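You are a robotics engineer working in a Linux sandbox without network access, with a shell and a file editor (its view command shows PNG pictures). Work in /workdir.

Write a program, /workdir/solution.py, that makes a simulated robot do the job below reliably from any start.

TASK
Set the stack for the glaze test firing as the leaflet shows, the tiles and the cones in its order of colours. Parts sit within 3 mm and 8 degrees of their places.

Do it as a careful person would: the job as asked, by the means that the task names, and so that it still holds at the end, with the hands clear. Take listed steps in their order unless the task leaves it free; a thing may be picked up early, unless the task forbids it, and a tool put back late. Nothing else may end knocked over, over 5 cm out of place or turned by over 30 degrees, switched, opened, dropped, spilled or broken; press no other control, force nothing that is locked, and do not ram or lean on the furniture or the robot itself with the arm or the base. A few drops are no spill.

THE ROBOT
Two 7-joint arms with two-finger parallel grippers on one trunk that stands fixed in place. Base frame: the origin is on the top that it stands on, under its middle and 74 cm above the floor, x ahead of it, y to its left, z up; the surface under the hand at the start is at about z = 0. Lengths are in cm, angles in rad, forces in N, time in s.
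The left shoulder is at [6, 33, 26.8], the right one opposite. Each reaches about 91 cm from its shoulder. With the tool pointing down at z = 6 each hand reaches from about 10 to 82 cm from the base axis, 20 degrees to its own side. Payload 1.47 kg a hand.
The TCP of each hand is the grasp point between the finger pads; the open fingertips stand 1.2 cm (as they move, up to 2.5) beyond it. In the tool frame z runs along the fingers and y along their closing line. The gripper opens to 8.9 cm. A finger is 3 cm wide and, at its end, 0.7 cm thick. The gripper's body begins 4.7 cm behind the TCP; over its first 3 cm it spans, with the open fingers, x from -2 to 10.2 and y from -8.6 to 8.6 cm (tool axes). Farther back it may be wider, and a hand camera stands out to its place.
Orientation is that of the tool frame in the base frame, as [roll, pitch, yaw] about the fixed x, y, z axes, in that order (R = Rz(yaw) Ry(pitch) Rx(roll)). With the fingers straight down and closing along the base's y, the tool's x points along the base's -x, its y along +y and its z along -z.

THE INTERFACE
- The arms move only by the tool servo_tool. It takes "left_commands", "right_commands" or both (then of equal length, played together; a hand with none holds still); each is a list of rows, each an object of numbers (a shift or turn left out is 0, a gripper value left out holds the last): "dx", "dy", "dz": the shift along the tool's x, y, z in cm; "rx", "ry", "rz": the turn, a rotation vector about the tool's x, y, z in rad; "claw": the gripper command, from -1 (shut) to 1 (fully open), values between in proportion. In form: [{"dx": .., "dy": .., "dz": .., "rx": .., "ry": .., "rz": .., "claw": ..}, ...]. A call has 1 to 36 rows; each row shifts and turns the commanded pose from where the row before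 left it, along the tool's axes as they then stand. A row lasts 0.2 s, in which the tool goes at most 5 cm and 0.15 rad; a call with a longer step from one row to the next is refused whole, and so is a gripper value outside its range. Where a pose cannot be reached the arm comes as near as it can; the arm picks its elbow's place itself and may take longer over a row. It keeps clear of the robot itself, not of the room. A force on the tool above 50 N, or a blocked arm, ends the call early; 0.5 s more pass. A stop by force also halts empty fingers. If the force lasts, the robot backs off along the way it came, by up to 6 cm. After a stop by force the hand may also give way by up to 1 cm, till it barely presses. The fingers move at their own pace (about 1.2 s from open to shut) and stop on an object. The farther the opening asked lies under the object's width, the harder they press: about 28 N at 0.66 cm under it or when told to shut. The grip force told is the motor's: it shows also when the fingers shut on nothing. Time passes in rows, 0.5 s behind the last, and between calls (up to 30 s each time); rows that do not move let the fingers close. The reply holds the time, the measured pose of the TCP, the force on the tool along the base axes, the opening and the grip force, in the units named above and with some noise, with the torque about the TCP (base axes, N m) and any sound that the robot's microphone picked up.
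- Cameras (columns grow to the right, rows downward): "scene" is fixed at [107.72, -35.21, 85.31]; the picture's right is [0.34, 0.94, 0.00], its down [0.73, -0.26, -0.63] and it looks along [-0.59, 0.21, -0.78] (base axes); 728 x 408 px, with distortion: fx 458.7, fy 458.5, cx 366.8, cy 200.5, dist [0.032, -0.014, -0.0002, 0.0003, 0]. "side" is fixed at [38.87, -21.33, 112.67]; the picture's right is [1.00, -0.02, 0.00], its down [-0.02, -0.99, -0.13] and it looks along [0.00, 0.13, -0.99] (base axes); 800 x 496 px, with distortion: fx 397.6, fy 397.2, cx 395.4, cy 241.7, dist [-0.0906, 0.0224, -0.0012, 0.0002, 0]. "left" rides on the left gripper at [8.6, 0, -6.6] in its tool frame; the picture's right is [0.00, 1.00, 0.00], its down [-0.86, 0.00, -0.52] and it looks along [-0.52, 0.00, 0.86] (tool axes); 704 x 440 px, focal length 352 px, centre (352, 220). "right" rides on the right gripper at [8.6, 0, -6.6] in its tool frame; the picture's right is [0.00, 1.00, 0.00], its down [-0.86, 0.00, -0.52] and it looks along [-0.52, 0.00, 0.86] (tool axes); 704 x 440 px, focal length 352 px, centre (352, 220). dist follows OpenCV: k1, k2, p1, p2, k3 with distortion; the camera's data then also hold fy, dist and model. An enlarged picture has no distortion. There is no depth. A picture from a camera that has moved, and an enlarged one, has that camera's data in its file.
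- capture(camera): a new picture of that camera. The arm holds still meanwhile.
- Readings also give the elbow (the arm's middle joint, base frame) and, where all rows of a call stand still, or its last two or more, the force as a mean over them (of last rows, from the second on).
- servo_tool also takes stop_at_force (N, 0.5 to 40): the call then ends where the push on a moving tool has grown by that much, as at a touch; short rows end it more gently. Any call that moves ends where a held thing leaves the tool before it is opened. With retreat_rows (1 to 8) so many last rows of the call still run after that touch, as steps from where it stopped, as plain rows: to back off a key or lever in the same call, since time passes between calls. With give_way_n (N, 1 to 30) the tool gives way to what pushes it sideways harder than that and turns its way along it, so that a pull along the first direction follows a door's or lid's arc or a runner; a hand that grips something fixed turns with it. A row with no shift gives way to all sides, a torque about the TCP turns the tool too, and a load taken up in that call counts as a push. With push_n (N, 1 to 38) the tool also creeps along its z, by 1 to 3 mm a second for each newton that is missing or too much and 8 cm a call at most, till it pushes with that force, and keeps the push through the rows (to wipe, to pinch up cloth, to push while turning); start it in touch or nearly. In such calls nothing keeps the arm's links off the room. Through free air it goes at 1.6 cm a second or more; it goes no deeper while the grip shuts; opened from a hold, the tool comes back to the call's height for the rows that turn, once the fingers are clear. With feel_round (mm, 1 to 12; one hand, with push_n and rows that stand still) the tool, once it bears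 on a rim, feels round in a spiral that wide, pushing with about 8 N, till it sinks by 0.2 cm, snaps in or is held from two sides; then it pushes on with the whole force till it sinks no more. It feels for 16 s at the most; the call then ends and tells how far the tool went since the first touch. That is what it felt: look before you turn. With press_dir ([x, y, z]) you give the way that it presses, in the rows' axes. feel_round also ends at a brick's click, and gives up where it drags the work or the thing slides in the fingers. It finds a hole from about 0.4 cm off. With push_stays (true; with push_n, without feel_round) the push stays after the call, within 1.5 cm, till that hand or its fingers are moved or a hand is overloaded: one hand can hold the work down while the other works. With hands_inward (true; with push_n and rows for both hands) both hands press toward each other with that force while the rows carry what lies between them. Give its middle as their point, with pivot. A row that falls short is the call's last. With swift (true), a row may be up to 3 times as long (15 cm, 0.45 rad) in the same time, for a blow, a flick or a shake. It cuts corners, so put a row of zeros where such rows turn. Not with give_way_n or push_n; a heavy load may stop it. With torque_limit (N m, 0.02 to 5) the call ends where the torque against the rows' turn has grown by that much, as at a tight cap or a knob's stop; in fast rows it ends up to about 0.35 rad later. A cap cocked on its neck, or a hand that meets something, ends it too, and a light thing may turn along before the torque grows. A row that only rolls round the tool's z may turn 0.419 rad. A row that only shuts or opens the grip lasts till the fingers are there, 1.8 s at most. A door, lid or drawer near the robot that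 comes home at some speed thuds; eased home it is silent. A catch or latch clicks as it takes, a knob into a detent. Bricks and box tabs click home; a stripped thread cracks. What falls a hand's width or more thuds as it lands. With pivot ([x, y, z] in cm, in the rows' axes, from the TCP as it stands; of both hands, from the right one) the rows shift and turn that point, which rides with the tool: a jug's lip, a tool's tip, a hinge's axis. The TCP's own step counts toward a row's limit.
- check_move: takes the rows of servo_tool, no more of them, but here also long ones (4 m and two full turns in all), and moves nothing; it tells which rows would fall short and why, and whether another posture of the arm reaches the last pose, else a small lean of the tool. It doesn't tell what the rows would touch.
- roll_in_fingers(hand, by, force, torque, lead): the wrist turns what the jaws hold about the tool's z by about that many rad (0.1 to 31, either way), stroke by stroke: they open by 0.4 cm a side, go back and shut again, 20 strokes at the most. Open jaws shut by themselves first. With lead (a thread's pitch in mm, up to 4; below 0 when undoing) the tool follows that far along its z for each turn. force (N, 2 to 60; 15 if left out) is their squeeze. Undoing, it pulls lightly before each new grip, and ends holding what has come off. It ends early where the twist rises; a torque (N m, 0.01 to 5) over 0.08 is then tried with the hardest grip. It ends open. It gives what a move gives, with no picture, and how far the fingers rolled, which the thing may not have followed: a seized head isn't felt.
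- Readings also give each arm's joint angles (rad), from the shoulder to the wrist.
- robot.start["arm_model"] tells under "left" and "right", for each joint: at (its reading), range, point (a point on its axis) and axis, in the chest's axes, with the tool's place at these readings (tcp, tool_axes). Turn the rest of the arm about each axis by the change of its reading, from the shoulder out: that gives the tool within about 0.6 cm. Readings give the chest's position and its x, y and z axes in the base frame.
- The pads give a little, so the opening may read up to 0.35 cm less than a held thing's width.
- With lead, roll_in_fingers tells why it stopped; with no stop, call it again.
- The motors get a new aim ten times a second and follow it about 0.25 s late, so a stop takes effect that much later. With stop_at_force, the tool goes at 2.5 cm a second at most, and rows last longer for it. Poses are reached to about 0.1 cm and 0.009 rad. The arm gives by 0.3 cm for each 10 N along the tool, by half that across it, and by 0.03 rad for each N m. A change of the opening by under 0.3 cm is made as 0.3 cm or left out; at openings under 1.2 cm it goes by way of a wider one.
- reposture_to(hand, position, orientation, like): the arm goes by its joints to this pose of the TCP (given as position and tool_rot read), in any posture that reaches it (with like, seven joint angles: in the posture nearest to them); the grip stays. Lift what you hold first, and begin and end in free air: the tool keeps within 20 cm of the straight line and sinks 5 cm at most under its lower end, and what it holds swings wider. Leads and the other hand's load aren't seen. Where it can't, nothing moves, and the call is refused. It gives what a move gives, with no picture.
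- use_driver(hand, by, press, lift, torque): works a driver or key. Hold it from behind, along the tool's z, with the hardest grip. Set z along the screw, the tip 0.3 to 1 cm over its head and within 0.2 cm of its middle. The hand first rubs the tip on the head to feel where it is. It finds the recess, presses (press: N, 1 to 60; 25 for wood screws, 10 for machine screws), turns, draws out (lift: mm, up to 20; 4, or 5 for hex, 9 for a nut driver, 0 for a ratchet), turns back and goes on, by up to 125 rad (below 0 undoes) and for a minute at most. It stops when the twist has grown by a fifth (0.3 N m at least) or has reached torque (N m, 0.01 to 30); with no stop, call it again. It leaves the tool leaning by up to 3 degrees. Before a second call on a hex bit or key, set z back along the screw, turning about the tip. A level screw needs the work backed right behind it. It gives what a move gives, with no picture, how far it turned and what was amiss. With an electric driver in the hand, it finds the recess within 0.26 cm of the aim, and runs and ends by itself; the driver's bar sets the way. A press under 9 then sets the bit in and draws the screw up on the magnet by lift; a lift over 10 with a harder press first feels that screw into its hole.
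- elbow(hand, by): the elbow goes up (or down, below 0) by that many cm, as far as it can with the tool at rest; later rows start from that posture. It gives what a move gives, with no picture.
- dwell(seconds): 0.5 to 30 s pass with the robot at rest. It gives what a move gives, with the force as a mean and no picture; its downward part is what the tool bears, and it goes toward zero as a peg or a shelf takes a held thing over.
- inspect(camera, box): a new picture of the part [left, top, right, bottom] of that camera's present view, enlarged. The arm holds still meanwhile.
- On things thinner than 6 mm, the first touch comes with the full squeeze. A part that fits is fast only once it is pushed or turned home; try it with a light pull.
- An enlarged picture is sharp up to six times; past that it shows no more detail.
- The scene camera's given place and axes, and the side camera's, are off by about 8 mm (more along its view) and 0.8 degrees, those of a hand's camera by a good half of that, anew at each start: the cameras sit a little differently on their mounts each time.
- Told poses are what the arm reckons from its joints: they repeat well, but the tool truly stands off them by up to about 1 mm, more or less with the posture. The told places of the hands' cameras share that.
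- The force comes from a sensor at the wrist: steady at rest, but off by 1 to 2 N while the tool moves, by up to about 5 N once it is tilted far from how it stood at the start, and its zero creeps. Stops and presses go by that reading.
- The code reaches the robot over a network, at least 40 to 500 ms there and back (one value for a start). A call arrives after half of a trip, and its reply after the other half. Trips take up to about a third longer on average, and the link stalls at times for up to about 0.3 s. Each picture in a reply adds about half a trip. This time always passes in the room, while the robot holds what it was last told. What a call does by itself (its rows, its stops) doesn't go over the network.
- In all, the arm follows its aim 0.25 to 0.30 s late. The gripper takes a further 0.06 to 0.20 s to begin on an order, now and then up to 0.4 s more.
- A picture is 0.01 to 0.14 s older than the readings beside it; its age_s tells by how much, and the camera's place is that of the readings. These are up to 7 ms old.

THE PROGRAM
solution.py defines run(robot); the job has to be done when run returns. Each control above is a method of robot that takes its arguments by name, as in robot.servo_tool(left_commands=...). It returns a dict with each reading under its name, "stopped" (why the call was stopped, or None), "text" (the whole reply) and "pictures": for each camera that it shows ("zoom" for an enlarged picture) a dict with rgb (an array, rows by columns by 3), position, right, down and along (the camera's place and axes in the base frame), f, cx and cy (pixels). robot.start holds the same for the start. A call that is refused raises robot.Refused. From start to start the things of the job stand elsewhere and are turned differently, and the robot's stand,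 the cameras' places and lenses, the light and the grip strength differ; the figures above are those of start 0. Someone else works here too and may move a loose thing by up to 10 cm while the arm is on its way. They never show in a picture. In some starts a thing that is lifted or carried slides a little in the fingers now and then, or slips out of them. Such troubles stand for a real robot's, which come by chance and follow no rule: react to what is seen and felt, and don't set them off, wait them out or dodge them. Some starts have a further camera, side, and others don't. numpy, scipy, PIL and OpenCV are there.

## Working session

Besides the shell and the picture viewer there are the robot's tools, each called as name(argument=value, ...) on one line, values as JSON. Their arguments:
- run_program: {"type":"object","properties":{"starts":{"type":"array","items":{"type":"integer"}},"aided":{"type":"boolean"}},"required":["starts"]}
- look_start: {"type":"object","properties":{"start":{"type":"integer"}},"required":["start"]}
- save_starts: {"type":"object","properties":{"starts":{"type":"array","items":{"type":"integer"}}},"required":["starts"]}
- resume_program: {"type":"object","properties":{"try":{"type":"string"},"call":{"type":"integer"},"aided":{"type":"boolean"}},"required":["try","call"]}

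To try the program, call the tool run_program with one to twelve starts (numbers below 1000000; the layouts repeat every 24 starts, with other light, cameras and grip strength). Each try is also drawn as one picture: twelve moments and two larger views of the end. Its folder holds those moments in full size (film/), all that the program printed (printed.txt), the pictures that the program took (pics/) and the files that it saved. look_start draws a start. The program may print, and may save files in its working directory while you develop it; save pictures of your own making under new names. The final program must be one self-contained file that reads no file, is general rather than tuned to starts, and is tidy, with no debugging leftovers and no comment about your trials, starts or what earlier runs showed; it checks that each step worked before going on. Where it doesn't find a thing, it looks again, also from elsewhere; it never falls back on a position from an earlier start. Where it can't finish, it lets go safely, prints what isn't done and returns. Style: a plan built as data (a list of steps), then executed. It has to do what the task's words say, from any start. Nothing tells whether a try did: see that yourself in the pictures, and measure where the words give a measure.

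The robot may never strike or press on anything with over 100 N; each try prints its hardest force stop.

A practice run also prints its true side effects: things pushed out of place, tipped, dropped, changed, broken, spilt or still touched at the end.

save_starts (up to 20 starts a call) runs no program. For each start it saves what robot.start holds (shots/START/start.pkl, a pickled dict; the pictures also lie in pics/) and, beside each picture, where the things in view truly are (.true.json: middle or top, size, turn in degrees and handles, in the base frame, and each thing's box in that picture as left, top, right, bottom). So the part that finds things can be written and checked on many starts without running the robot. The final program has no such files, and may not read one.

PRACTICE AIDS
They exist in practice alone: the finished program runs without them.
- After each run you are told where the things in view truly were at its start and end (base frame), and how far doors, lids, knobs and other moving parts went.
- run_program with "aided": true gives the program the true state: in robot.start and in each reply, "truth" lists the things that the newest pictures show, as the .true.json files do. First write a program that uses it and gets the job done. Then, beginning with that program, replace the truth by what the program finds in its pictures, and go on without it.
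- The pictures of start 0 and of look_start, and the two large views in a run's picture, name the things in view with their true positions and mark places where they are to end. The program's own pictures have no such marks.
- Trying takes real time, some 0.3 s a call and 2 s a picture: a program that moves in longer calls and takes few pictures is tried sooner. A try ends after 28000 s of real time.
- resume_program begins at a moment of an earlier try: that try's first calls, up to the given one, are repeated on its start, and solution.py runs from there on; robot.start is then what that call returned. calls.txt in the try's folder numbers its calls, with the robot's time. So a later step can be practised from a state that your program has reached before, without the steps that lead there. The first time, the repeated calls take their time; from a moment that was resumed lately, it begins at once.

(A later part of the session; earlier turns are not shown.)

```bash
cd /workdir && cat src/55_grips.py src/75_planner.py src/60_rig.py
```

```text
# ------------------------------------------------------------------- grips and approaches

PLAY = 1.4              # the jaws open this much wider than the part
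STAND_OFF = 7.0         # a look from close by is taken this far back along the fingers
SHELF_LEAN = 0.44       # a low shelf is raised to this lean before it leaves its rest
# How far the jaws are tilted to get under a low shelf, how far they then reach over its
# edge, and the cost of that.
WEDGES = [(0.72, 2.7, 0), (0.84, 2.5, 2), (0.96, 2.25, 8)]

# tool is the tool's pose in the part's axes while the part is carried. Jaws that come askew
# turn the part by that angle as they shut.
Grip = namedtuple("Grip", "tool width cost wedge bite askew", defaults=[0, 0, 0])
# A way of meeting a part at a pose. grip is the grip, turned by one of the part's symmetries;
# empty and loaded are the tool's poses from the part outward; the postures are those at the
# part and at the ends of these ways.
Station = namedtuple("Station", "cost grip empty loaded opening posture empty_posture loaded_posture")


def shelf_grips():
    """Grips on the top shelf's edges: square ones that start as a wedge, and level ones."""
    for side, half, offsets in ((0, 10.25, (0, 2.6, 5.2)), (np.pi / 2, 8, (0, 2.3, 4.5, 7))):
        offsets = {sign * offset for offset in offsets for sign in (1, -1)}
        styles = [(0, *wedge) for wedge in WEDGES] + [(skew, 0, 3.4, 3 * abs(skew)) for skew in (-0.7, 0, 0.7)]
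        for offset, roll, (skew, wedge, bite, cost) in itertools.product(
                offsets, (np.pi / 2, -np.pi / 2), styles):
            axes = pointing(side + skew - roll, 0, roll)
            edge = spin(2, side) @ (-half, offset, 0.45)
            tool = frame(axes, edge + axes[:, 2] * (bite - fingertip_reach(0.9)))
            yield Grip(tool, 0.9, cost + 0.7 * abs(offset), wedge, bite)


@functools.cache
def grips_of(kind):
    """The ways to hold a part, the plainest first."""
    grips = list(shelf_grips()) if kind is TOP_SHELF else []
    for hold, tilt in itertools.product(kind.holds, np.radians(np.arange(-75, 46, 15))):
        for yaw in (0, np.pi) if kind.turns in (1, 3) else (0,):
            axes = pointing(yaw, tilt)
            pad = (0.8 * np.sign(tilt), 0, fingertip_reach(hold.width) - (0.8 if tilt else 1.0))
            cost = hold.cost + 5 * abs(tilt) + 3 * tilt ** 2
            grips.append(Grip(frame(axes, hold.point - axes @ pad), hold.width, cost))
            if kind in (SETTER, PLAQUE) and not hold.cost and 0.4 < abs(tilt) < 0.8:
                grips += [grips[-1]._replace(cost=cost + 60, askew=turn) for turn in (-0.6, 0.6)]
    return sorted(grips, key=lambda grip: grip.cost)


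def symmetries(kind, round_count=24):
    count = kind.turns or round_count
    return frame(spin(2, np.arange(count) * 2 * np.pi / count))


def rise_of(kind):
    """How far a part is lifted straight up, to be clear of where it sits."""
    return 2.5 if kind is not TOP_SHELF else 1.5


def lies_low(kind, pose):
    """Whether this is a shelf that lies too low for a level hand."""
    return kind is TOP_SHELF and pose[2, 3] < 6


def ways(kind, pose, grip):
    """The tool's poses from a part outward, empty and loaded, and the opening to come with."""
    tool = pose @ at(yaw=grip.askew) @ grip.tool
    if kind is not TOP_SHELF:
        above = at(z=rise_of(kind)) @ tool
        way = [tool, above, above @ at(z=-STAND_OFF / 2), above @ at(z=-STAND_OFF)]
        return way, way, min(grip.width + PLAY + 6 * abs(grip.askew), FULL_OPENING)
    if not lies_low(kind, pose):
        loaded = [at(z=z) @ tool for z in (0, rise_of(kind), 3.5, 6)]
        return [tool @ at(z=-z) for z in (0, 3, 6, 9)], loaded, grip.width + PLAY
    return shelf_pickup(pose, grip)


def shelf_pickup(pose, grip):
    """The ways for a low shelf.

    The tilted jaws wedge its edge, and flatten as they raise it about the far end of its rest.
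    """
    inward = grip.tool[:3, 2]
    ahead = frame(np.c_[inward, np.cross((0, 0, 1), inward), (0, 0, 1)])
    tool, ahead = inverse(ahead) @ grip.tool, pose @ ahead
    edge, hinge = (-10.25, 4.7) if abs(inward[0]) > 0.7 else (-8, 5.1)

    def jaws(lean, wedge, play=0.0):
        """The tool and its opening when the shelf leans, and the jaws stand at an angle to it."""
        width = (0.9 + grip.bite * max(0, np.sin(wedge))) / np.cos(wedge) + play
        tilted = spin(1, wedge)
        tcp = tilted @ (grip.bite - fingertip_reach(width), 0, width / 2 - play / 5) + (edge, tool[1, 3], 0)
        raised = ahead @ at(hinge) @ frame(spin(1, lean)) @ at(-hinge)
        return raised @ frame(tilted @ tool[:3, :3], tcp), width

    entry, opening = jaws(0, grip.wedge, 1.0)
    shares = np.linspace(0, 1, 7)
    arc = [jaws(SHELF_LEAN * share, (grip.wedge + 0.03) * (1 - share ** 1.4) - 0.03)[0] for share in shares]
    level = at(z=13) @ pose @ grip.tool
    loaded = arc + [at(z=3) @ arc[-1], between(at(z=3) @ arc[-1], level, 0.5), level]
    return [entry @ at(z=-z) for z in (0, 3, 6.5, 10)], loaded, opening


def stations(kind, pose, grip, space_for):
    """The stations at which an arm can meet a part with that grip, the cheapest first.

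    space_for(width, load, also) gives the arm's space without the part, plus the things in also.
    """
    if lies_low(kind, pose) and not grip.wedge:
        return []
    grips = [grip._replace(tool=turn @ grip.tool) for turn in symmetries(kind)]
    empty, loaded, opening = map(np.array, zip(*(ways(kind, pose, g) for g in grips)))
    bare = space_for(opening[0], None, [Thing(kind, pose)])
    full = space_for(grip.width, Thing(kind, inverse(grip.tool)), [])
    arm = bare.arm
    rooms = [space.hand_room(way.reshape(-1, 4, 4)).reshape(way.shape[:2]) for space, way in (
        (bare, empty), (full, loaded[:, -3:]), (space_for(grip.width, None, []), loaded[:, :-3]))]
    hand_room = np.hstack(rooms).min(1)
    usable = np.flatnonzero((hand_room > TIGHT_ROOM) & (rooms[0][:, -1] > 1) & (rooms[1][:, -1] > 1))
    index, q = arm.postures(empty[usable, 0], max(32, 200 // len(grips)))
    if not len(index):
        return []
    index, room = usable[index], bare.arm_room(q)
    index, q, room = index[room > 0], q[room > 0], room[room > 0]
    slack, ends, swing = arm.room_in_joints(q), [], 0
    for way, space in ((empty, bare), (loaded, full)):
        end = q
        for n in range(1, way.shape[1] if len(q) else 0):
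            end = arm.follow(end, way[index, n])
            missed = np.maximum(*gap(arm.tool(end), way[index, n])) > 0.02
            slack = np.minimum(slack, arm.room_in_joints(end) - missed)
            room = np.minimum(room, space.arm_room(end))
        ends.append(end)
        swing = swing + np.abs(end - q).max(1)
    cost = (grip.cost + 3 * swing + 25 * (0.4 - slack).clip(0) + 1.5 * (4 - room).clip(0)
            + 8 * (0.7 - hand_room[index]).clip(0) + 15 * (np.abs(q[:, 1]) - LOW_ELBOW).clip(0))
    bend = np.abs([end[:, 5] for end in ends]).min(0)
    cost += 20 * (BENT_WRIST + 0.1 - bend).clip(0) + 4 * (q[:, 5] < 0) * (kind is not TOP_SHELF)
    good = np.flatnonzero((slack > 0.1) & (room > 0))
    return [Station(cost[n], grips[index[n]], empty[index[n]], loaded[index[n]], opening[0],
                    q[n], ends[0][n], ends[1][n]) for n in good[np.argsort(cost[good])][:150]]


# ---------------------------------------------------------------------- planning a transfer

# A station that a hand goes to, and the postures that lead there.
Leg = namedtuple("Leg", "hand station route")
# A hand, the stations at which it takes a thing and sets it down, and the cost of that.
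Option = namedtuple("Option", "cost hand source target")
Transfer = namedtuple("Transfer", "leg goal")


class Planner:
    """Plans how a thing gets to a pose while the other things stay where they are."""

    def __init__(self, bench, thing, things=None):
        self.bench, self.rig, self.thing, self.kind = bench, bench.rig, thing, thing.kind
        self.things = bench.others(thing) if things is None else things
        self.grips, self.known = grips_of(thing.kind), {}

    def space(self, hand, width, load=None, also=()):
        return self.bench.space(hand, width, load, [*self.things, *also], alone=True)

    def stations(self, pose, hand, grip):
        key = pose.tobytes(), hand, grip.tool.tobytes(), grip.askew
            self.known[key] = stations(self.kind, pose, grip, functools.partial(self.space, hand))

    def empty_leg(self, hand, station, pose):
        """The way of an empty hand to a station at the thing, or None."""
        space = self.space(hand, station.opening, None, [Thing(self.kind, pose)])
        route = space.route(self.rig.posture(hand), station.empty_posture, self.bench.random)
        return route and Leg(hand, station, route)

    def loaded_leg(self, hand, station, begin):
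        """The way of a hand that holds the thing from a posture to a station, or None."""
        space = self.space(hand, station.grip.width, Thing(self.kind, inverse(station.grip.tool)))
        route = space.route(begin, station.loaded_posture, self.bench.random)
        return route and Leg(hand, station, route)

    def options(self, start, goal, onward=False):
        """The cheapest pairs of stations at which one arm can take the thing and set it down."""
        options = []
        for grip, hand in itertools.product(self.grips, HANDS):
            if len(options) > 12 and grip.cost + 12 > min(option.cost for option in options):
                break
            ends = (start, hand, grip), (goal, hand, grip._replace(askew=0))
            if not all(self.stations(*end) for end in (ends[::-1] if onward else ends)):
                continue
            sources, targets = (self.stations(*end) for end in ends)
            starts, stops = (np.array([s.loaded_posture for s in group]) for group in (sources, targets))
            reach = travel_time(np.array([s.empty_posture for s in sources]), self.rig.posture(hand))
            costs = (travel_time(starts[:, None], stops) + np.c_[0.6 * reach + [s.cost for s in sources]]
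                     + [t.cost for t in targets])
            costs[np.outer(starts[:, 5], stops[:, 5]) < 0] = np.inf
            for _ in range(5):
                i, j = np.unravel_index(costs.argmin(), costs.shape)
                if costs[i, j] < np.inf:
                    options.append(Option(costs[i, j], hand, sources[i], targets[j]))
                costs[np.ix_(length(starts - starts[i]) < 1.5, length(stops - stops[j]) < 1.5)] = np.inf
        return sorted(options, key=lambda option: option.cost)

    def routed(self, options, start):
        """The leg to the source of the first option for which there are clear routes, or None."""
        for _, hand, source, target in options[:14]:
            leg = self.loaded_leg(hand, target, source.loaded_posture) and self.empty_leg(hand, source, start)
            if leg:
                return leg
        return None

    def direct(self, goal):
        leg = self.routed(self.options(self.thing.pose, goal), self.thing.pose)
        return leg and Transfer(leg, goal)

    def pickup(self, goal):
        """A transfer that only gets the thing into a hand, or None."""
        sources = [(hand, station) for grip, hand in itertools.product(self.grips, HANDS)
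                   for station in unlike(self.stations(self.thing.pose, hand, grip), 2)]
        for hand, station in sorted(sources, key=lambda source: source[1].cost)[:14]:
            leg = self.empty_leg(hand, station, self.thing.pose)
            if leg:
                return Transfer(leg, goal)
        return None

    def parking_places(self, keep_off):
        """Poses at which the thing can stand on the table for a while, away from some points."""
        places = self.bench.table.area(3)[3:-3, 3:-3].reshape(-1, 3)
        room = nearest(MAST + solids_of(self.things), places + (0, 0, 1), 20) - self.kind.radius
        for point in keep_off:
            room = np.minimum(room, length((places - point)[:, :2]) - 20)
        reach = np.array([length((places - arm.shoulder)[:, :2]) for arm in self.rig.arms.values()])
        costs = (np.abs(reach.min(0) - 40) + 0.3 * reach.max(0) + 5 * (9 - room).clip(0)
                 + 0.2 * length(places - keep_off[-1]))
        costs[(room < 2) | (reach.min(0) < 20)] = np.inf
        poses = []
        while len(poses) < 16 and costs.min() < np.inf:
            best = places[costs.argmin()]
            poses += [at(*best, self.bench.random.uniform(-np.pi, np.pi)) for _ in range(2)]
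            costs[length(places - best) < 8] = np.inf
        return poses

    def parking(self, keep_off, goal=None):
        """A transfer to a place on the table; with a goal, to one from where another leads there."""
        pairs = []
        for place in self.parking_places(keep_off):
            first = self.options(self.thing.pose, place)
            second = first and (goal is None or self.options(place, goal, True))
            if second:
                pairs.append((first[0].cost + (goal is not None and second[0].cost), place, first, second))
            if len(pairs) > 3:
                break
        for _, place, first, second in sorted(pairs, key=lambda pair: pair[0]):
            leg = (goal is None or self.routed(second, place)) and self.routed(first, self.thing.pose)
            if leg:
                return Transfer(leg, place)
        return None

    def transfer(self, goal):
        """The next transfer on the thing's way to the goal, or None."""
        if self.kind is TOP_SHELF:
            return self.direct(goal) or self.pickup(goal)
        return self.direct(goal) or self.parking([goal[:3, 3]], goal)

    def targets(self, hand, grip, goal, begin):
        """The stations at the goal, each with its cost from a posture, the cheapest first."""
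        return sorted(((station.cost + 2 * travel_time(station.loaded_posture, begin), station)
                       for station in self.stations(goal, hand, grip) if station.loaded_posture[5] * begin[5] > 0),
                      key=lambda pair: pair[0])

    def delivery(self, hand, grip, goal, begin, tries=6):
        """The leg on which a hand that holds the thing brings it to the goal, or None."""
        targets = unlike([station for _, station in self.targets(hand, grip, goal, begin)], tries)
        return next(filter(None, (self.loaded_leg(hand, station, begin) for station in targets)), None)

    def meetings(self, giver, grip, grips, goal):
        """Poses in the air with a station for either hand, as (cost, pose, given, taken)."""
        taker, random = other_hand(giver), self.bench.random
        for _ in range(120):
            pose = at(*random.uniform((22, -30, 18, -np.pi), (65, 30, 38, np.pi)))
            given = self.targets(giver, grip, pose, self.rig.posture(giver))[:12:4]
            for n in random.permutation(len(grips))[:5 if given else 0]:
                pairs = [(cost + b.cost, a, b) for b in unlike(self.stations(pose, taker, grips[n]), 5)
                         for cost, a in given if self.apart({giver: a, taker: b}) > 3]
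                if pairs:
                    yield min(((cost + (self.targets(taker, b.grip, goal, b.loaded_posture) or [[50]])[0][0],
                                pose, a, b) for cost, a, b in pairs), key=lambda meeting: meeting[0])

    def handover(self, giver, grip, goal):
        """A pose in the air, the giver's leg to it, and the station at which the other hand takes over.

        If no grip that suits the goal can be had, any other one is a step on the way.
        """
        taker = other_hand(giver)
        level = [other for other in self.grips if not other.wedge]
        useful = [other for other in level if self.stations(goal, taker, other)]
        for grips in filter(None, (useful, useful, level, level)):
            meetings = itertools.islice(self.meetings(giver, grip, grips, goal), 40)
            for _, pose, given, taken in sorted(meetings, key=lambda meeting: meeting[0])[:8]:
                leg = self.loaded_leg(giver, given, self.rig.posture(giver))
                if leg and (grips is level or self.delivery(taker, taken.grip, goal, taken.loaded_posture, 2)):
                    return pose, leg, taken
        raise Trouble("the hands find no place to meet")

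    def apart(self, stations):
        """The least room between the arms while they come to and leave their stations."""
        (a, a_radii), (b, b_radii) = (
            (arm.spheres(np.array([stations[hand].posture, stations[hand].empty_posture]))[0].reshape(-1, 3),
             np.tile(arm.radii, 2)) for hand, arm in self.rig.arms.items())
        return (length(a[:, None] - b) - a_radii[:, None] - b_radii).min()


def unlike(stations, count):
    """The first so many stations whose postures differ well from each other."""
    kept = []
    for station in stations:
        if len(kept) < count and all(length(station.posture - other.posture) > 1 for other in kept):
            kept.append(station)
    return kept


# ----------------------------------------------------------------------- driving the arms

class Rig:
    """The arms and cameras, with their latest readings and what each hand holds."""

    def __init__(self, robot):
        self.robot, self.readings, self.tools = robot, {}, {}
        self.read(robot.start)
        self.mounts = {hand: [] for hand in HANDS}      # the camera in the tool's axes, per picture
        self.arms = {hand: Arm(robot.start, hand) for hand in HANDS}
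        self.cameras = {name: Camera() for name in ("scene", *HANDS)}
        self.aims = {hand: self.tool(hand) for hand in HANDS}
        self.loads = dict.fromkeys(HANDS)       # things with their poses in the tool's axes

    def call(self, control, **arguments):
        try:
            reply = getattr(self.robot, control)(**arguments)
        except self.robot.Refused as refusal:
            raise Trouble(f"the robot refused: {refusal}") from refusal
        self.read(reply)
        return reply

    def read(self, reply):
        self.readings.update(reply)
        for hand in HANDS if "left_position" in reply else ():
            turn = Rotation.from_euler("xyz", reply[f"{hand}_tool_rot"]).as_matrix()
            self.tools[hand] = frame(turn, reply[f"{hand}_position"])

    def tool(self, hand):
        return self.tools[hand]

    def posture(self, hand):
        return self.readings[f"{hand}_joint angles"] * self.arms[hand].sign

    def width(self, hand):
        return float(np.clip(self.readings[f"{hand}_width"], 0, FULL_OPENING))

    def carried(self, hands=HANDS):
        """What these hands hold, in the base frame."""
        return [Thing(self.loads[hand].kind, self.tool(hand) @ self.loads[hand].pose)
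                for hand in hands if self.loads[hand]]

    def screens(self, hand=None, posture=None, loaded=True):
        """The robot as it stands, or with one arm in another posture."""
        solids, centres, radii = MAST + solids_of(self.carried() if loaded else []), [], []
        for name, arm in self.arms.items():
            q = posture if name == hand else self.posture(name)
            tool = arm.tool(q) if name == hand else self.tool(name)
            gripper = finger_solids(round(self.width(name), 1)) + HAND_SOLIDS[:2]
            solids += arm.column + [solid.moved(tool) for solid in gripper]
            centres.append(arm.spheres(q[None])[0][0, arm.links < 7])
            radii.append(arm.radii[arm.links < 7])
        return Screens(solids, np.vstack(centres), np.concatenate(radii))

    def view(self, name, picture=None):
        """A camera's view. A hand's picture also tells just where the tool stood for it."""
        picture = picture or self.call("capture", camera=name)["pictures"][name]
        view = View(picture, self.cameras[name], self.screens())
        if name in HANDS:
            self.mounts[name].append(inverse(self.tools[name]) @ view.told)
            mount = np.median(self.mounts[name], 0)
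            mount = frame(Rotation.from_matrix(mount[:3, :3]).as_matrix(), mount[:3, 3])
            self.tools[name] = view.told @ inverse(mount)
        return view

    def jaws(self, hand, width):
        """Opens or shuts the jaws to a width; with 0 they grip."""
        self.call("servo_tool", **{f"{hand}_commands": [{"claw": 2 * width / FULL_OPENING - 1}]})

    def on_aim(self, hand):
        distance, angle = gap(self.aims[hand], self.tool(hand))
        return distance < 0.15 and angle < 0.014

    def glide(self, hand, poses, pace, guard=None):
        """Moves the tool through the poses, pace cm a row. Returns why it stopped, or None.

        The rows go on from the last aim, unless the tool stands well off it.
        """
        rows, here = [], self.aims[hand] if self.on_aim(hand) else self.tool(hand)
        for pose in poses:
            distance, angle = gap(here, pose)
            count = max(1, int(np.ceil(max(distance / pace, angle / min(0.12, 0.06 * pace)))))
            path = [between(here, pose, n / count) for n in range(count + 1)]
            for a, b in itertools.pairwise(path):
                step = inverse(a) @ b
                values = (*step[:3, 3], *rotation_vector(step[:3, :3]))
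                rows.append(dict(zip(("dx", "dy", "dz", "rx", "ry", "rz"), map(float, values))))
            here = pose
        options, self.aims[hand] = {"stop_at_force": guard} if guard else {}, here
        for n in range(0, len(rows), 36):
            stopped = self.call("servo_tool", **{f"{hand}_commands": rows[n:n + 36]}, **options)["stopped"]
            if stopped:
                return stopped
        return None

    def swing(self, hand, posture):
        """Moves the arm by its joints. Returns why it stopped, or None."""
        arm = self.arms[hand]
        tool = self.aims[hand] = arm.tool(posture)
        return self.call("reposture_to", hand=hand, position=tool[:3, 3].tolist(),
                         orientation=Rotation.from_matrix(tool[:3, :3]).as_euler("xyz").tolist(),
                         like=(posture * arm.sign).tolist())["stopped"]
```

```bash
cd /workdir && cat src/70_bench.py src/65_table.py
```

```text
# ------------------------------------------------------------------- what is on the table

LEAFLET_HEIGHT, PART_HEIGHT = 27.0, 7.0
LOOSE_KINDS = [TOP_SHELF, SETTER, PLAQUE, CUP, *TILES.values(), PROP, EXTENSION, *CONES.values()]
MOUNT_SPREAD = (0.45, 0.45, 0.45, 0.008, 0.008, 0.008)
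ARM_SPREAD = (0.07, 0.07, 0.07, 0.002, 0.002, 0.002)


class Bench:
    """What is known of the table and its things, and the arms' moves among them."""

    def __init__(self, rig):
        self.rig, self.table, self.things = rig, None, []
        self.floor = LEAFLET_HEIGHT         # the hands stay above all that is not found yet
        self.random = np.random.default_rng(0)
        self.first_views = {name: rig.view(name, rig.robot.start["pictures"][name])
                            for name in rig.cameras}
        self.views = list(self.first_views.values())

    def of_kind(self, kind):
        return [thing for thing in self.things if thing.kind is kind]

    def others(self, *things):
        return [thing for thing in self.things if thing not in things]

    def space(self, hand, width, load, things, alone=False):
        """An arm's space among these things; if it is alone, the other arm will make way."""
        other = self.rig.arms[other_hand(hand)]
        solids = [*MAST, BEHIND, *other.column, *solids_of(things)]
        solids += wall_solids(self.table.edge) if self.table else []
        spheres = other.spheres(self.rig.posture(other_hand(hand))[None])[0][0], other.radii + 1.5
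        if alone:
            spheres = other.shoulder[None], np.array([16.0])
        return Space(self.rig.arms[hand], solids, spheres, width, load, self.floor)

    def space_now(self, hand):
        things = self.things + self.rig.carried([other_hand(hand)])
        return self.space(hand, self.rig.width(hand), self.rig.loads[hand], things)

    def travel(self, hand, route):
        """Takes an arm to the last posture of a route, by other clear moves where these are not."""
        direct = True
        for attempt in range(5):
            space, path = self.space_now(hand), np.array([self.rig.posture(hand), *route])
            if attempt or not space.passable(path[:-1], path[1:]).all():
                route = space.route(path[0], path[-1], self.random, direct)
            if route is None:
                raise Trouble(f"no clear way for the {hand} arm")
            for n, posture in enumerate(route):
                if n and not space.passable(self.rig.posture(hand)[None], posture[None])[0]:
                    break
                try:
                    stopped = self.rig.swing(hand, posture)
                except Trouble:
                    direct = False
                    break
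                if stopped:
                    raise Trouble(f"the {hand} arm was stopped: {stopped}")
            else:
                return
        raise Trouble(f"the {hand} arm does not get there")

    def make_way(self, hand, points):
        """Moves an arm well clear of the points, unless it is so already."""
        arm, draw, count = self.rig.arms[hand], self.random.uniform, 500
        now, space, points = self.rig.posture(hand), self.space_now(hand), cKDTree(points)

        def apart(q):
            return points.query(arm.spheres(q)[0][:, arm.links > 2])[0].min(1)

        if apart(now[None]) > 20:
            return
        places = arm.shoulder + np.c_[draw(-30, 70, count), draw(-40, 40, count), draw(-5, 40, count)]
        tools = frame(pointing(draw(-np.pi, np.pi, count), draw(0, 0.8, count)), places)
        q = arm.postures(tools[space.hand_room(tools) > TRAVEL_ROOM + 0.5], 10)[1]
        q = q[easy(arm, q)]
        q = q[(space.arm_room(q) > 3) & (apart(q) > apart(now[None]) + 2)]
        merit = apart(q).clip(max=26) - 1.5 * travel_time(q, now)
        for posture in q[np.argsort(-merit)][:18:3]:
            route = space.route(now, posture, self.random)
            if route:
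                note("  make way", hand, apart(now[None]).round(), apart(posture[None]).round())  #D
                self.travel(hand, route)
                return

    def clear_for(self, hand, path):
        """Has the other arm make way for an arm that will pass through these postures."""
        arm = self.rig.arms[hand]
        centres, tools = arm.spheres(np.vstack([np.linspace(a, b, 8) for a, b in itertools.pairwise(path)]))
        points = [centres[:, arm.links > 2].reshape(-1, 3)]
        if self.rig.loads[hand]:
            load = self.rig.loads[hand]
            points.append(apply(tools @ load.pose, load.kind.corners[:8]).reshape(-1, 3))
        self.make_way(other_hand(hand), np.vstack(points))

    def go(self, leg):
        """Takes a hand along a leg, to the outer end of its station."""
        self.clear_for(leg.hand, [self.rig.posture(leg.hand), *leg.route, leg.station.posture,
                                  leg.station.empty_posture])
        self.travel(leg.hand, leg.route)

    def viewpoints(self, hand, points, needs, distances, yaw):
        """Postures for a look at the points, with how much of their needs each would meet."""
        arm, space, draw = self.rig.arms[hand], self.space_now(hand), self.random.uniform
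        count = 70
        yaws = draw(-np.pi, np.pi, count) if yaw is None else yaw + draw(-0.4, 0.4, count)
        eyes = frame(pointing(yaws, draw(-0.6, 0.3, count), draw(-0.3, 0.3, count))) @ HAND_CAMERA
        aims = points[self.random.choice(len(points), count, p=needs / needs.sum())]
        middle = np.average(points, 0, needs)
        aims = middle + (aims - middle) * draw(0, 1, (count, 1)) * (np.ptp(points) > 0)
        eyes[:, :3, 3] = aims - draw(*distances, (count, 1)) * (eyes[:, :3, :3] @ (0, -0.15, 1))
        tools = eyes @ inverse(HAND_CAMERA)
        tools = tools[space.hand_room(tools) > TRAVEL_ROOM + 0.5]
        index, q = arm.postures(tools, 16)
        index, q = index[easy(arm, q)], q[easy(arm, q)]
        good = space.arm_room(q) > 3 if len(q) else []
        index, q = index[good], q[good]
        times = travel_time(q, self.rig.posture(hand))
        things = Screens(solids_of(self.things))
        for n in np.unique(index):
            best = np.where(index == n, times, np.inf).argmin()
            view = copy.copy(self.first_views[hand])
            view.told, view.screens = tools[n] @ HAND_CAMERA, self.rig.screens(hand, q[best])
            met = shown(view, points, things) @ needs
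            yield met / (1 + 0.04 * times[best]), hand, q[best]

    def look_over(self, points, needs, distances, hands=HANDS, yaw=None):
        """Goes to where a hand camera shows the points best; returns its view, or None."""
        options = [option for hand in hands if not self.rig.loads[hand]
                   for option in self.viewpoints(hand, points, needs, distances, yaw)]
        for met, hand, posture in sorted(options, key=lambda option: -option[0])[:6]:
            route = met > 0 and self.space_now(hand).route(self.rig.posture(hand), posture, self.random)
            if route:
                try:
                    self.travel(hand, route)
                    return self.rig.view(hand)
                except Trouble as trouble:
                    print(f"Choosing another viewpoint: {trouble}.")
        return None

    def look_at(self, things, distances, hands=HANDS, yaw=None):
        points = np.vstack([apply(thing.pose, thing.kind.corners) + (0, 0, 0.3) for thing in things])
        points = points[::len(points) // 200 + 1]
        return self.look_over(points, np.ones(len(points)), distances, hands, yaw)

    def measure_table(self):
        """Balances the cameras and measures the table from all views so far."""
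        for camera in self.rig.cameras.values():
            camera.balance([view for view in self.views if view.camera is camera])
        views = [view for view in self.views if view.camera.table is not None]
        self.table = measure_table(views) or self.table
        return self.table

    def hand_views(self):
        return [view for view in self.views if view.camera is not self.rig.cameras["scene"]
                and view.camera.table is not None]

    def find_wall(self):
        """Finds the wall in the first pictures; if need be the wrists turn to look around."""
        for hand in HANDS:
            tool = self.rig.tool(hand)
            if tool[2, 3] < self.floor + 5:
                self.rig.glide(hand, [at(z=self.floor + 5 - tool[2, 3]) @ tool], 3)
        turns = {hand: -1.5 * np.sign(self.rig.posture(hand)[6]) for hand in HANDS}
        for hand in HANDS * 3:
            if self.measure_table():
                return
            self.rig.swing(hand, self.rig.posture(hand) + np.eye(7)[6] * turns[hand])
            self.views.append(self.rig.view(hand))
        raise Trouble("the table's back edge is not seen")

    def cover(self, views, times, distances, most, area=None):
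        """Adds views until an area, or all of the table within reach, is seen so many times."""
        left = np.inf
        for _ in range(most):
            points = (self.table.area(3) if area is None else area).reshape(-1, 3) + (0, 0, 2)
            reach = np.min([length(points - arm.shoulder) for arm in self.rig.arms.values()], 0)
            weights = (reach < 105) / (1 + (length(points - (40, 0, 0)) / 60) ** 6)
            things = Screens(solids_of(self.of_kind(LEAFLET)))
            count = sum((shown(view, points, things) for view in views), np.zeros(len(points)))
            needs = weights * (count < times) * 0.4 ** count / weights.sum()
            note("cover", len(views), round(needs.sum(), 3))  #D
            if needs.sum() < 0.04 or 0.2 > needs.sum() > left - 0.015:
                break
            left = needs.sum()
            view = self.look_over(points, needs, distances)
            if view:
                views.append(view)
                self.views.append(view)
            if not self.things:
                self.measure_table()
        return views

    def add(self, kind):
        """Finds as many things of a kind as are still missing. Returns whether all are there."""
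        missing = kind.count - len(self.of_kind(kind))
        stand, turns = kind.stands, None
        if kind is LEAFLET:
            stand, turns = at(yaw=yaw_of(self.table.edge) - np.pi / 2), [-0.14, 0, 0.14]
        if missing:
            area = self.table.area(0.5 if kind.radius < 10 else 1.5)
            found = find(kind, [stand], self.hand_views(), self.things, area, missing, turns)
            note("add", kind.name, [(*t.pose[:3, 3].round(2), round(np.degrees(yaw_of(t.pose)), 1), round(t.score, 2)) for t in found])  #D
            self.things += found
        return len(self.of_kind(kind)) == kind.count

    def add_all(self, kinds):
        """Finds the things, with further views from elsewhere for as long as some are missing."""
        for _ in range(4):
            missing = [kind.name for kind in kinds if not self.add(kind)]
            if not missing:
                return
            self.cover([], 1, (30, 45), 6)
        raise Trouble(f"not found: {', '.join(missing)}")

    def relocate(self, thing):
        """Looks for a thing that is not where it was, first round that place and then farther."""
        self.things, self.floor, views = self.others(thing), PART_HEIGHT, []
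        try:
            for reach in (13, 30, np.inf):
                self.cover(views, 2, (28, 42), 4, self.table.area(2, thing.middle, reach))
                area = self.table.area(0.5, thing.middle, reach)
                for found in find(thing.kind, [thing.kind.stands], views, self.things, area) if views else ():
                    note("relocated", thing.kind.name, (found.pose - thing.pose)[:3, 3].round(1), off(found))  #D
                    thing.pose = found.pose
                    self.things.append(thing)
                    return
        finally:
            self.floor = 0.0
        raise Trouble(f"the {thing.kind.name} is not found again")

    def calibrate(self):
        """Learns how each hand camera sits on its mount, from all round the marked shelf."""
        shelf, close = self.of_kind(BOTTOM_SHELF)[0], []
        for hand in HANDS:
            self.make_way(other_hand(hand), shelf.middle + grid(12, 1) + (0, 0, 35))
            for yaw in np.arange(4) * np.pi / 2:
                view = self.look_at([shelf], (22, 32), [hand], yaw)
                close += [view] if view else []
        self.views += close
        views = self.hand_views()
        freedoms = {self.rig.cameras[hand]: freedom(MOUNT_SPREAD) for hand in HANDS}
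        freedoms[shelf] = on_table(shelf, 3, 0.3)
        fit([shelf], views, self.things, freedoms, (1.5, 1.2, 0.8, 0.5))
        freedoms.update({view: freedom(ARM_SPREAD) for view in views})
        support = fit([shelf], views, self.things, freedoms, (0.4, 0.3, 0.15, 0.15))[shelf]
        note("calibrated", len(close), support, [(c.pose[:3, 3].round(2), rotation_vector(c.pose[:3, :3]).round(4)) for c in self.rig.cameras.values()], shelf.pose[:2, 3], np.degrees(yaw_of(shelf.pose)))  #D
        if support.share < 0.4:
            raise Trouble("the marked shelf is not seen clearly")

    def add_furniture(self):
        """Adds what the parts sit on, and the empty stand for the cones."""
        tiles = [self.of_kind(kind)[0].pose for kind in TILES.values()]
        rack = Thing(RACK, at(*np.median(tiles, 0)[:2, 3], yaw=yaw_of(tiles[0])))
        settle(rack, self.hand_views(), self.things)
        rest = Thing(SHELF_REST, self.of_kind(TOP_SHELF)[0].pose @ inverse(TOP_SHELF.stands))
        self.things += [rack, rest]
        self.add(CONE_STAND)

    def read_order(self, kinds, places):
        """The order of colours in which the leaflet draws some parts at these places."""
        leaflet = self.of_kind(LEAFLET)[0]
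        sheet = leaflet.pose @ SHEET_AXES
        points = apply(sheet, np.array([(x, y, -0.4) for x, y in places]))
        views = self.hand_views()
        for _ in range(5):
            order = drawn_order(kinds, apply(sheet, np.c_[places, (0, 0, 0)]), sheet, views)
            if order:
                return order
            view = self.look_over(points, np.ones(3), (22, 35), yaw=yaw_of(leaflet.pose) + np.pi / 2)
            views = [view] if view else []
        raise Trouble("the leaflet is not legible")

    def survey(self):
        """Finds the wall, the leaflet and all parts, and calibrates the hand cameras."""
        self.find_wall()
        self.cover(self.hand_views(), 2, (42, 60), 9)
        self.add_all([LEAFLET, BOTTOM_SHELF])
        self.floor = PART_HEIGHT
        self.calibrate()
        settle(self.of_kind(LEAFLET)[0], self.hand_views(), self.things)
        self.add_all(LOOSE_KINDS)
        self.add_furniture()
        self.floor = 0.0


def drawn_order(kinds, points, sheet, views):
    """The order of the kinds whose colours best match the points on a sheet, if it is plain."""
    hues = {colour: np.mean(COLOURS[colour][1], 0)[:2] for colour in kinds}
    mean = np.mean(list(hues.values()), 0)
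    around = grid(0.08, 1) @ sheet[:3, :3].T
    scores = dict.fromkeys(itertools.permutations(kinds), 0.0)
    for view in views:
        rays = points - view.eye[:3, 3]
        sharpness = (rays @ sheet[:3, 2] / length(rays) ** 2).min() * view.focal[0]
        if sharpness > 6 and view.sees((points[:, None] + 8 * around).reshape(-1, 3)).all():
            rgb = pick(view.rgb, view.project(points[:, None] + around)[0]).mean(1)
            seen = tones(rgb / view.camera.table * 100)[:, :2]
            seen -= seen.mean(0)
            for order in scores:
                wanted = np.array([hues[colour] - mean for colour in order])
                scores[order] = max(scores[order], np.sum(seen * wanted)
                                    / (np.linalg.norm(wanted) * (np.linalg.norm(seen) + 0.02)))
    note("order", {"".join(c[0] for c in o): round(s, 2) for o, s in scores.items()})  #D
    second, best = sorted(scores, key=scores.get)[-2:]
    plain = scores[best] > max(0.8, scores[second] + 0.1)
    return [kinds[colour] for colour in best] if plain else None


def shown(view, points, things):
    """Which points a view shows from near and steeply enough."""
    eye = view.eye[:3, 3]
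    far = length(points - eye)
    return view.sees(points, things) & (far < 75) & (eye[2] - points[:, 2] > 0.55 * far)


# ------------------------------------------------------------------- the table and the wall

class Table:
    """The table top, as a rectangle in the axes of its back edge (x points into the wall)."""

    def __init__(self, edge, low, high):
        self.edge, self.low, self.high = edge, low, high

    def area(self, step, centre=(0, 0, 0), reach=np.inf):
        """A grid of points on the top, up to that reach from a centre."""
        middle = apply(inverse(self.edge), np.array([centre], float))[0, :2].clip(self.low, self.high)
        xs, ys = (np.arange(a, b, step) for a, b in
                  zip(np.maximum(self.low, middle - reach), np.minimum(self.high, middle + reach)))
        x, y = np.meshgrid(xs, ys, indexing="ij")
        return apply(self.edge, np.stack([x, y, 0 * x], -1))


def measure_table(views):
    """Finds the table's top and the side on which the wall stands. None if that does not show."""
    area = box(np.arange(-50, 150), np.arange(-120, 120), (0,)).reshape(200, 240, 3)
    votes = {colour: np.zeros(area.shape[:2]) for colour in ("table", "cream", "brown")}
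    seen = np.full(area.shape[:2], 0.1)
    for view in views:
        sees = view.sees(area.reshape(-1, 3)).reshape(area.shape[:2])
        sees &= length(area - view.eye[:3, 3]) < 3 * view.eye[2, 3]
        pixels = view.project(area)[0]
        seen += sees
        for colour, vote in votes.items():
            vote += sees * view.chance(colour, pixels)
    top, wall, floor = (cv2.GaussianBlur(vote / seen, (0, 0), 2) for vote in votes.values())
    fall = -np.stack(np.gradient(top), -1)
    border = (top * (wall + floor) > 0.1) & (length(fall) > 0.03)
    count, labels, sizes, _ = cv2.connectedComponentsWithStats(np.uint8(top > 0.5))
    inside = area[(labels > 0) & (sizes[labels, cv2.CC_STAT_AREA] > 300)]
    if len(inside) < 1000:
        return None

    def border_length(angle):
        """The length of the longest straight border that faces that way."""
        normal = np.array([np.cos(angle), np.sin(angle)])
        weights = (fall[border] @ normal).clip(0) ** 5 / length(fall[border]) ** 4
        counts = np.histogram(area[border][:, :2] @ normal, 800, (-200, 200), weights=weights)[0]
        return gaussian_filter1d(counts.astype(float), 2).max()

    sides = np.radians(np.arange(90)[:, None] + (0, 90, 180, 270))
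    options = []
    for angle in max(sides, key=lambda four: sum(border_length(a) ** 2 for a in four)):
        local = apply(at(yaw=-angle), inside)[:, :2]
        low, high = np.sort(local, axis=0)[[25, -25]]
        beyond = area @ spin(2, angle)[:, 0] - high[0]
        evidence = (wall - 2 * floor)[(beyond > 4) & (beyond < 40)].sum()
        options.append((evidence * (high[0] - low[0] < 100) * (high[0] > 38), angle, low, high))
    options.sort(key=lambda option: -option[0])
    evidence, angle, low, high = options[0]
    note("table", np.degrees(angle).round(), low.round(1), high.round(1), [round(o[0]) for o in options])  #D
    if evidence < 100 + 2 * max(options[1][0], 0):
        return None
    return Table(at(yaw=angle) @ at(high[0]), low - (high[0] - 1, -1), high - (high[0] + 1, 1))
```

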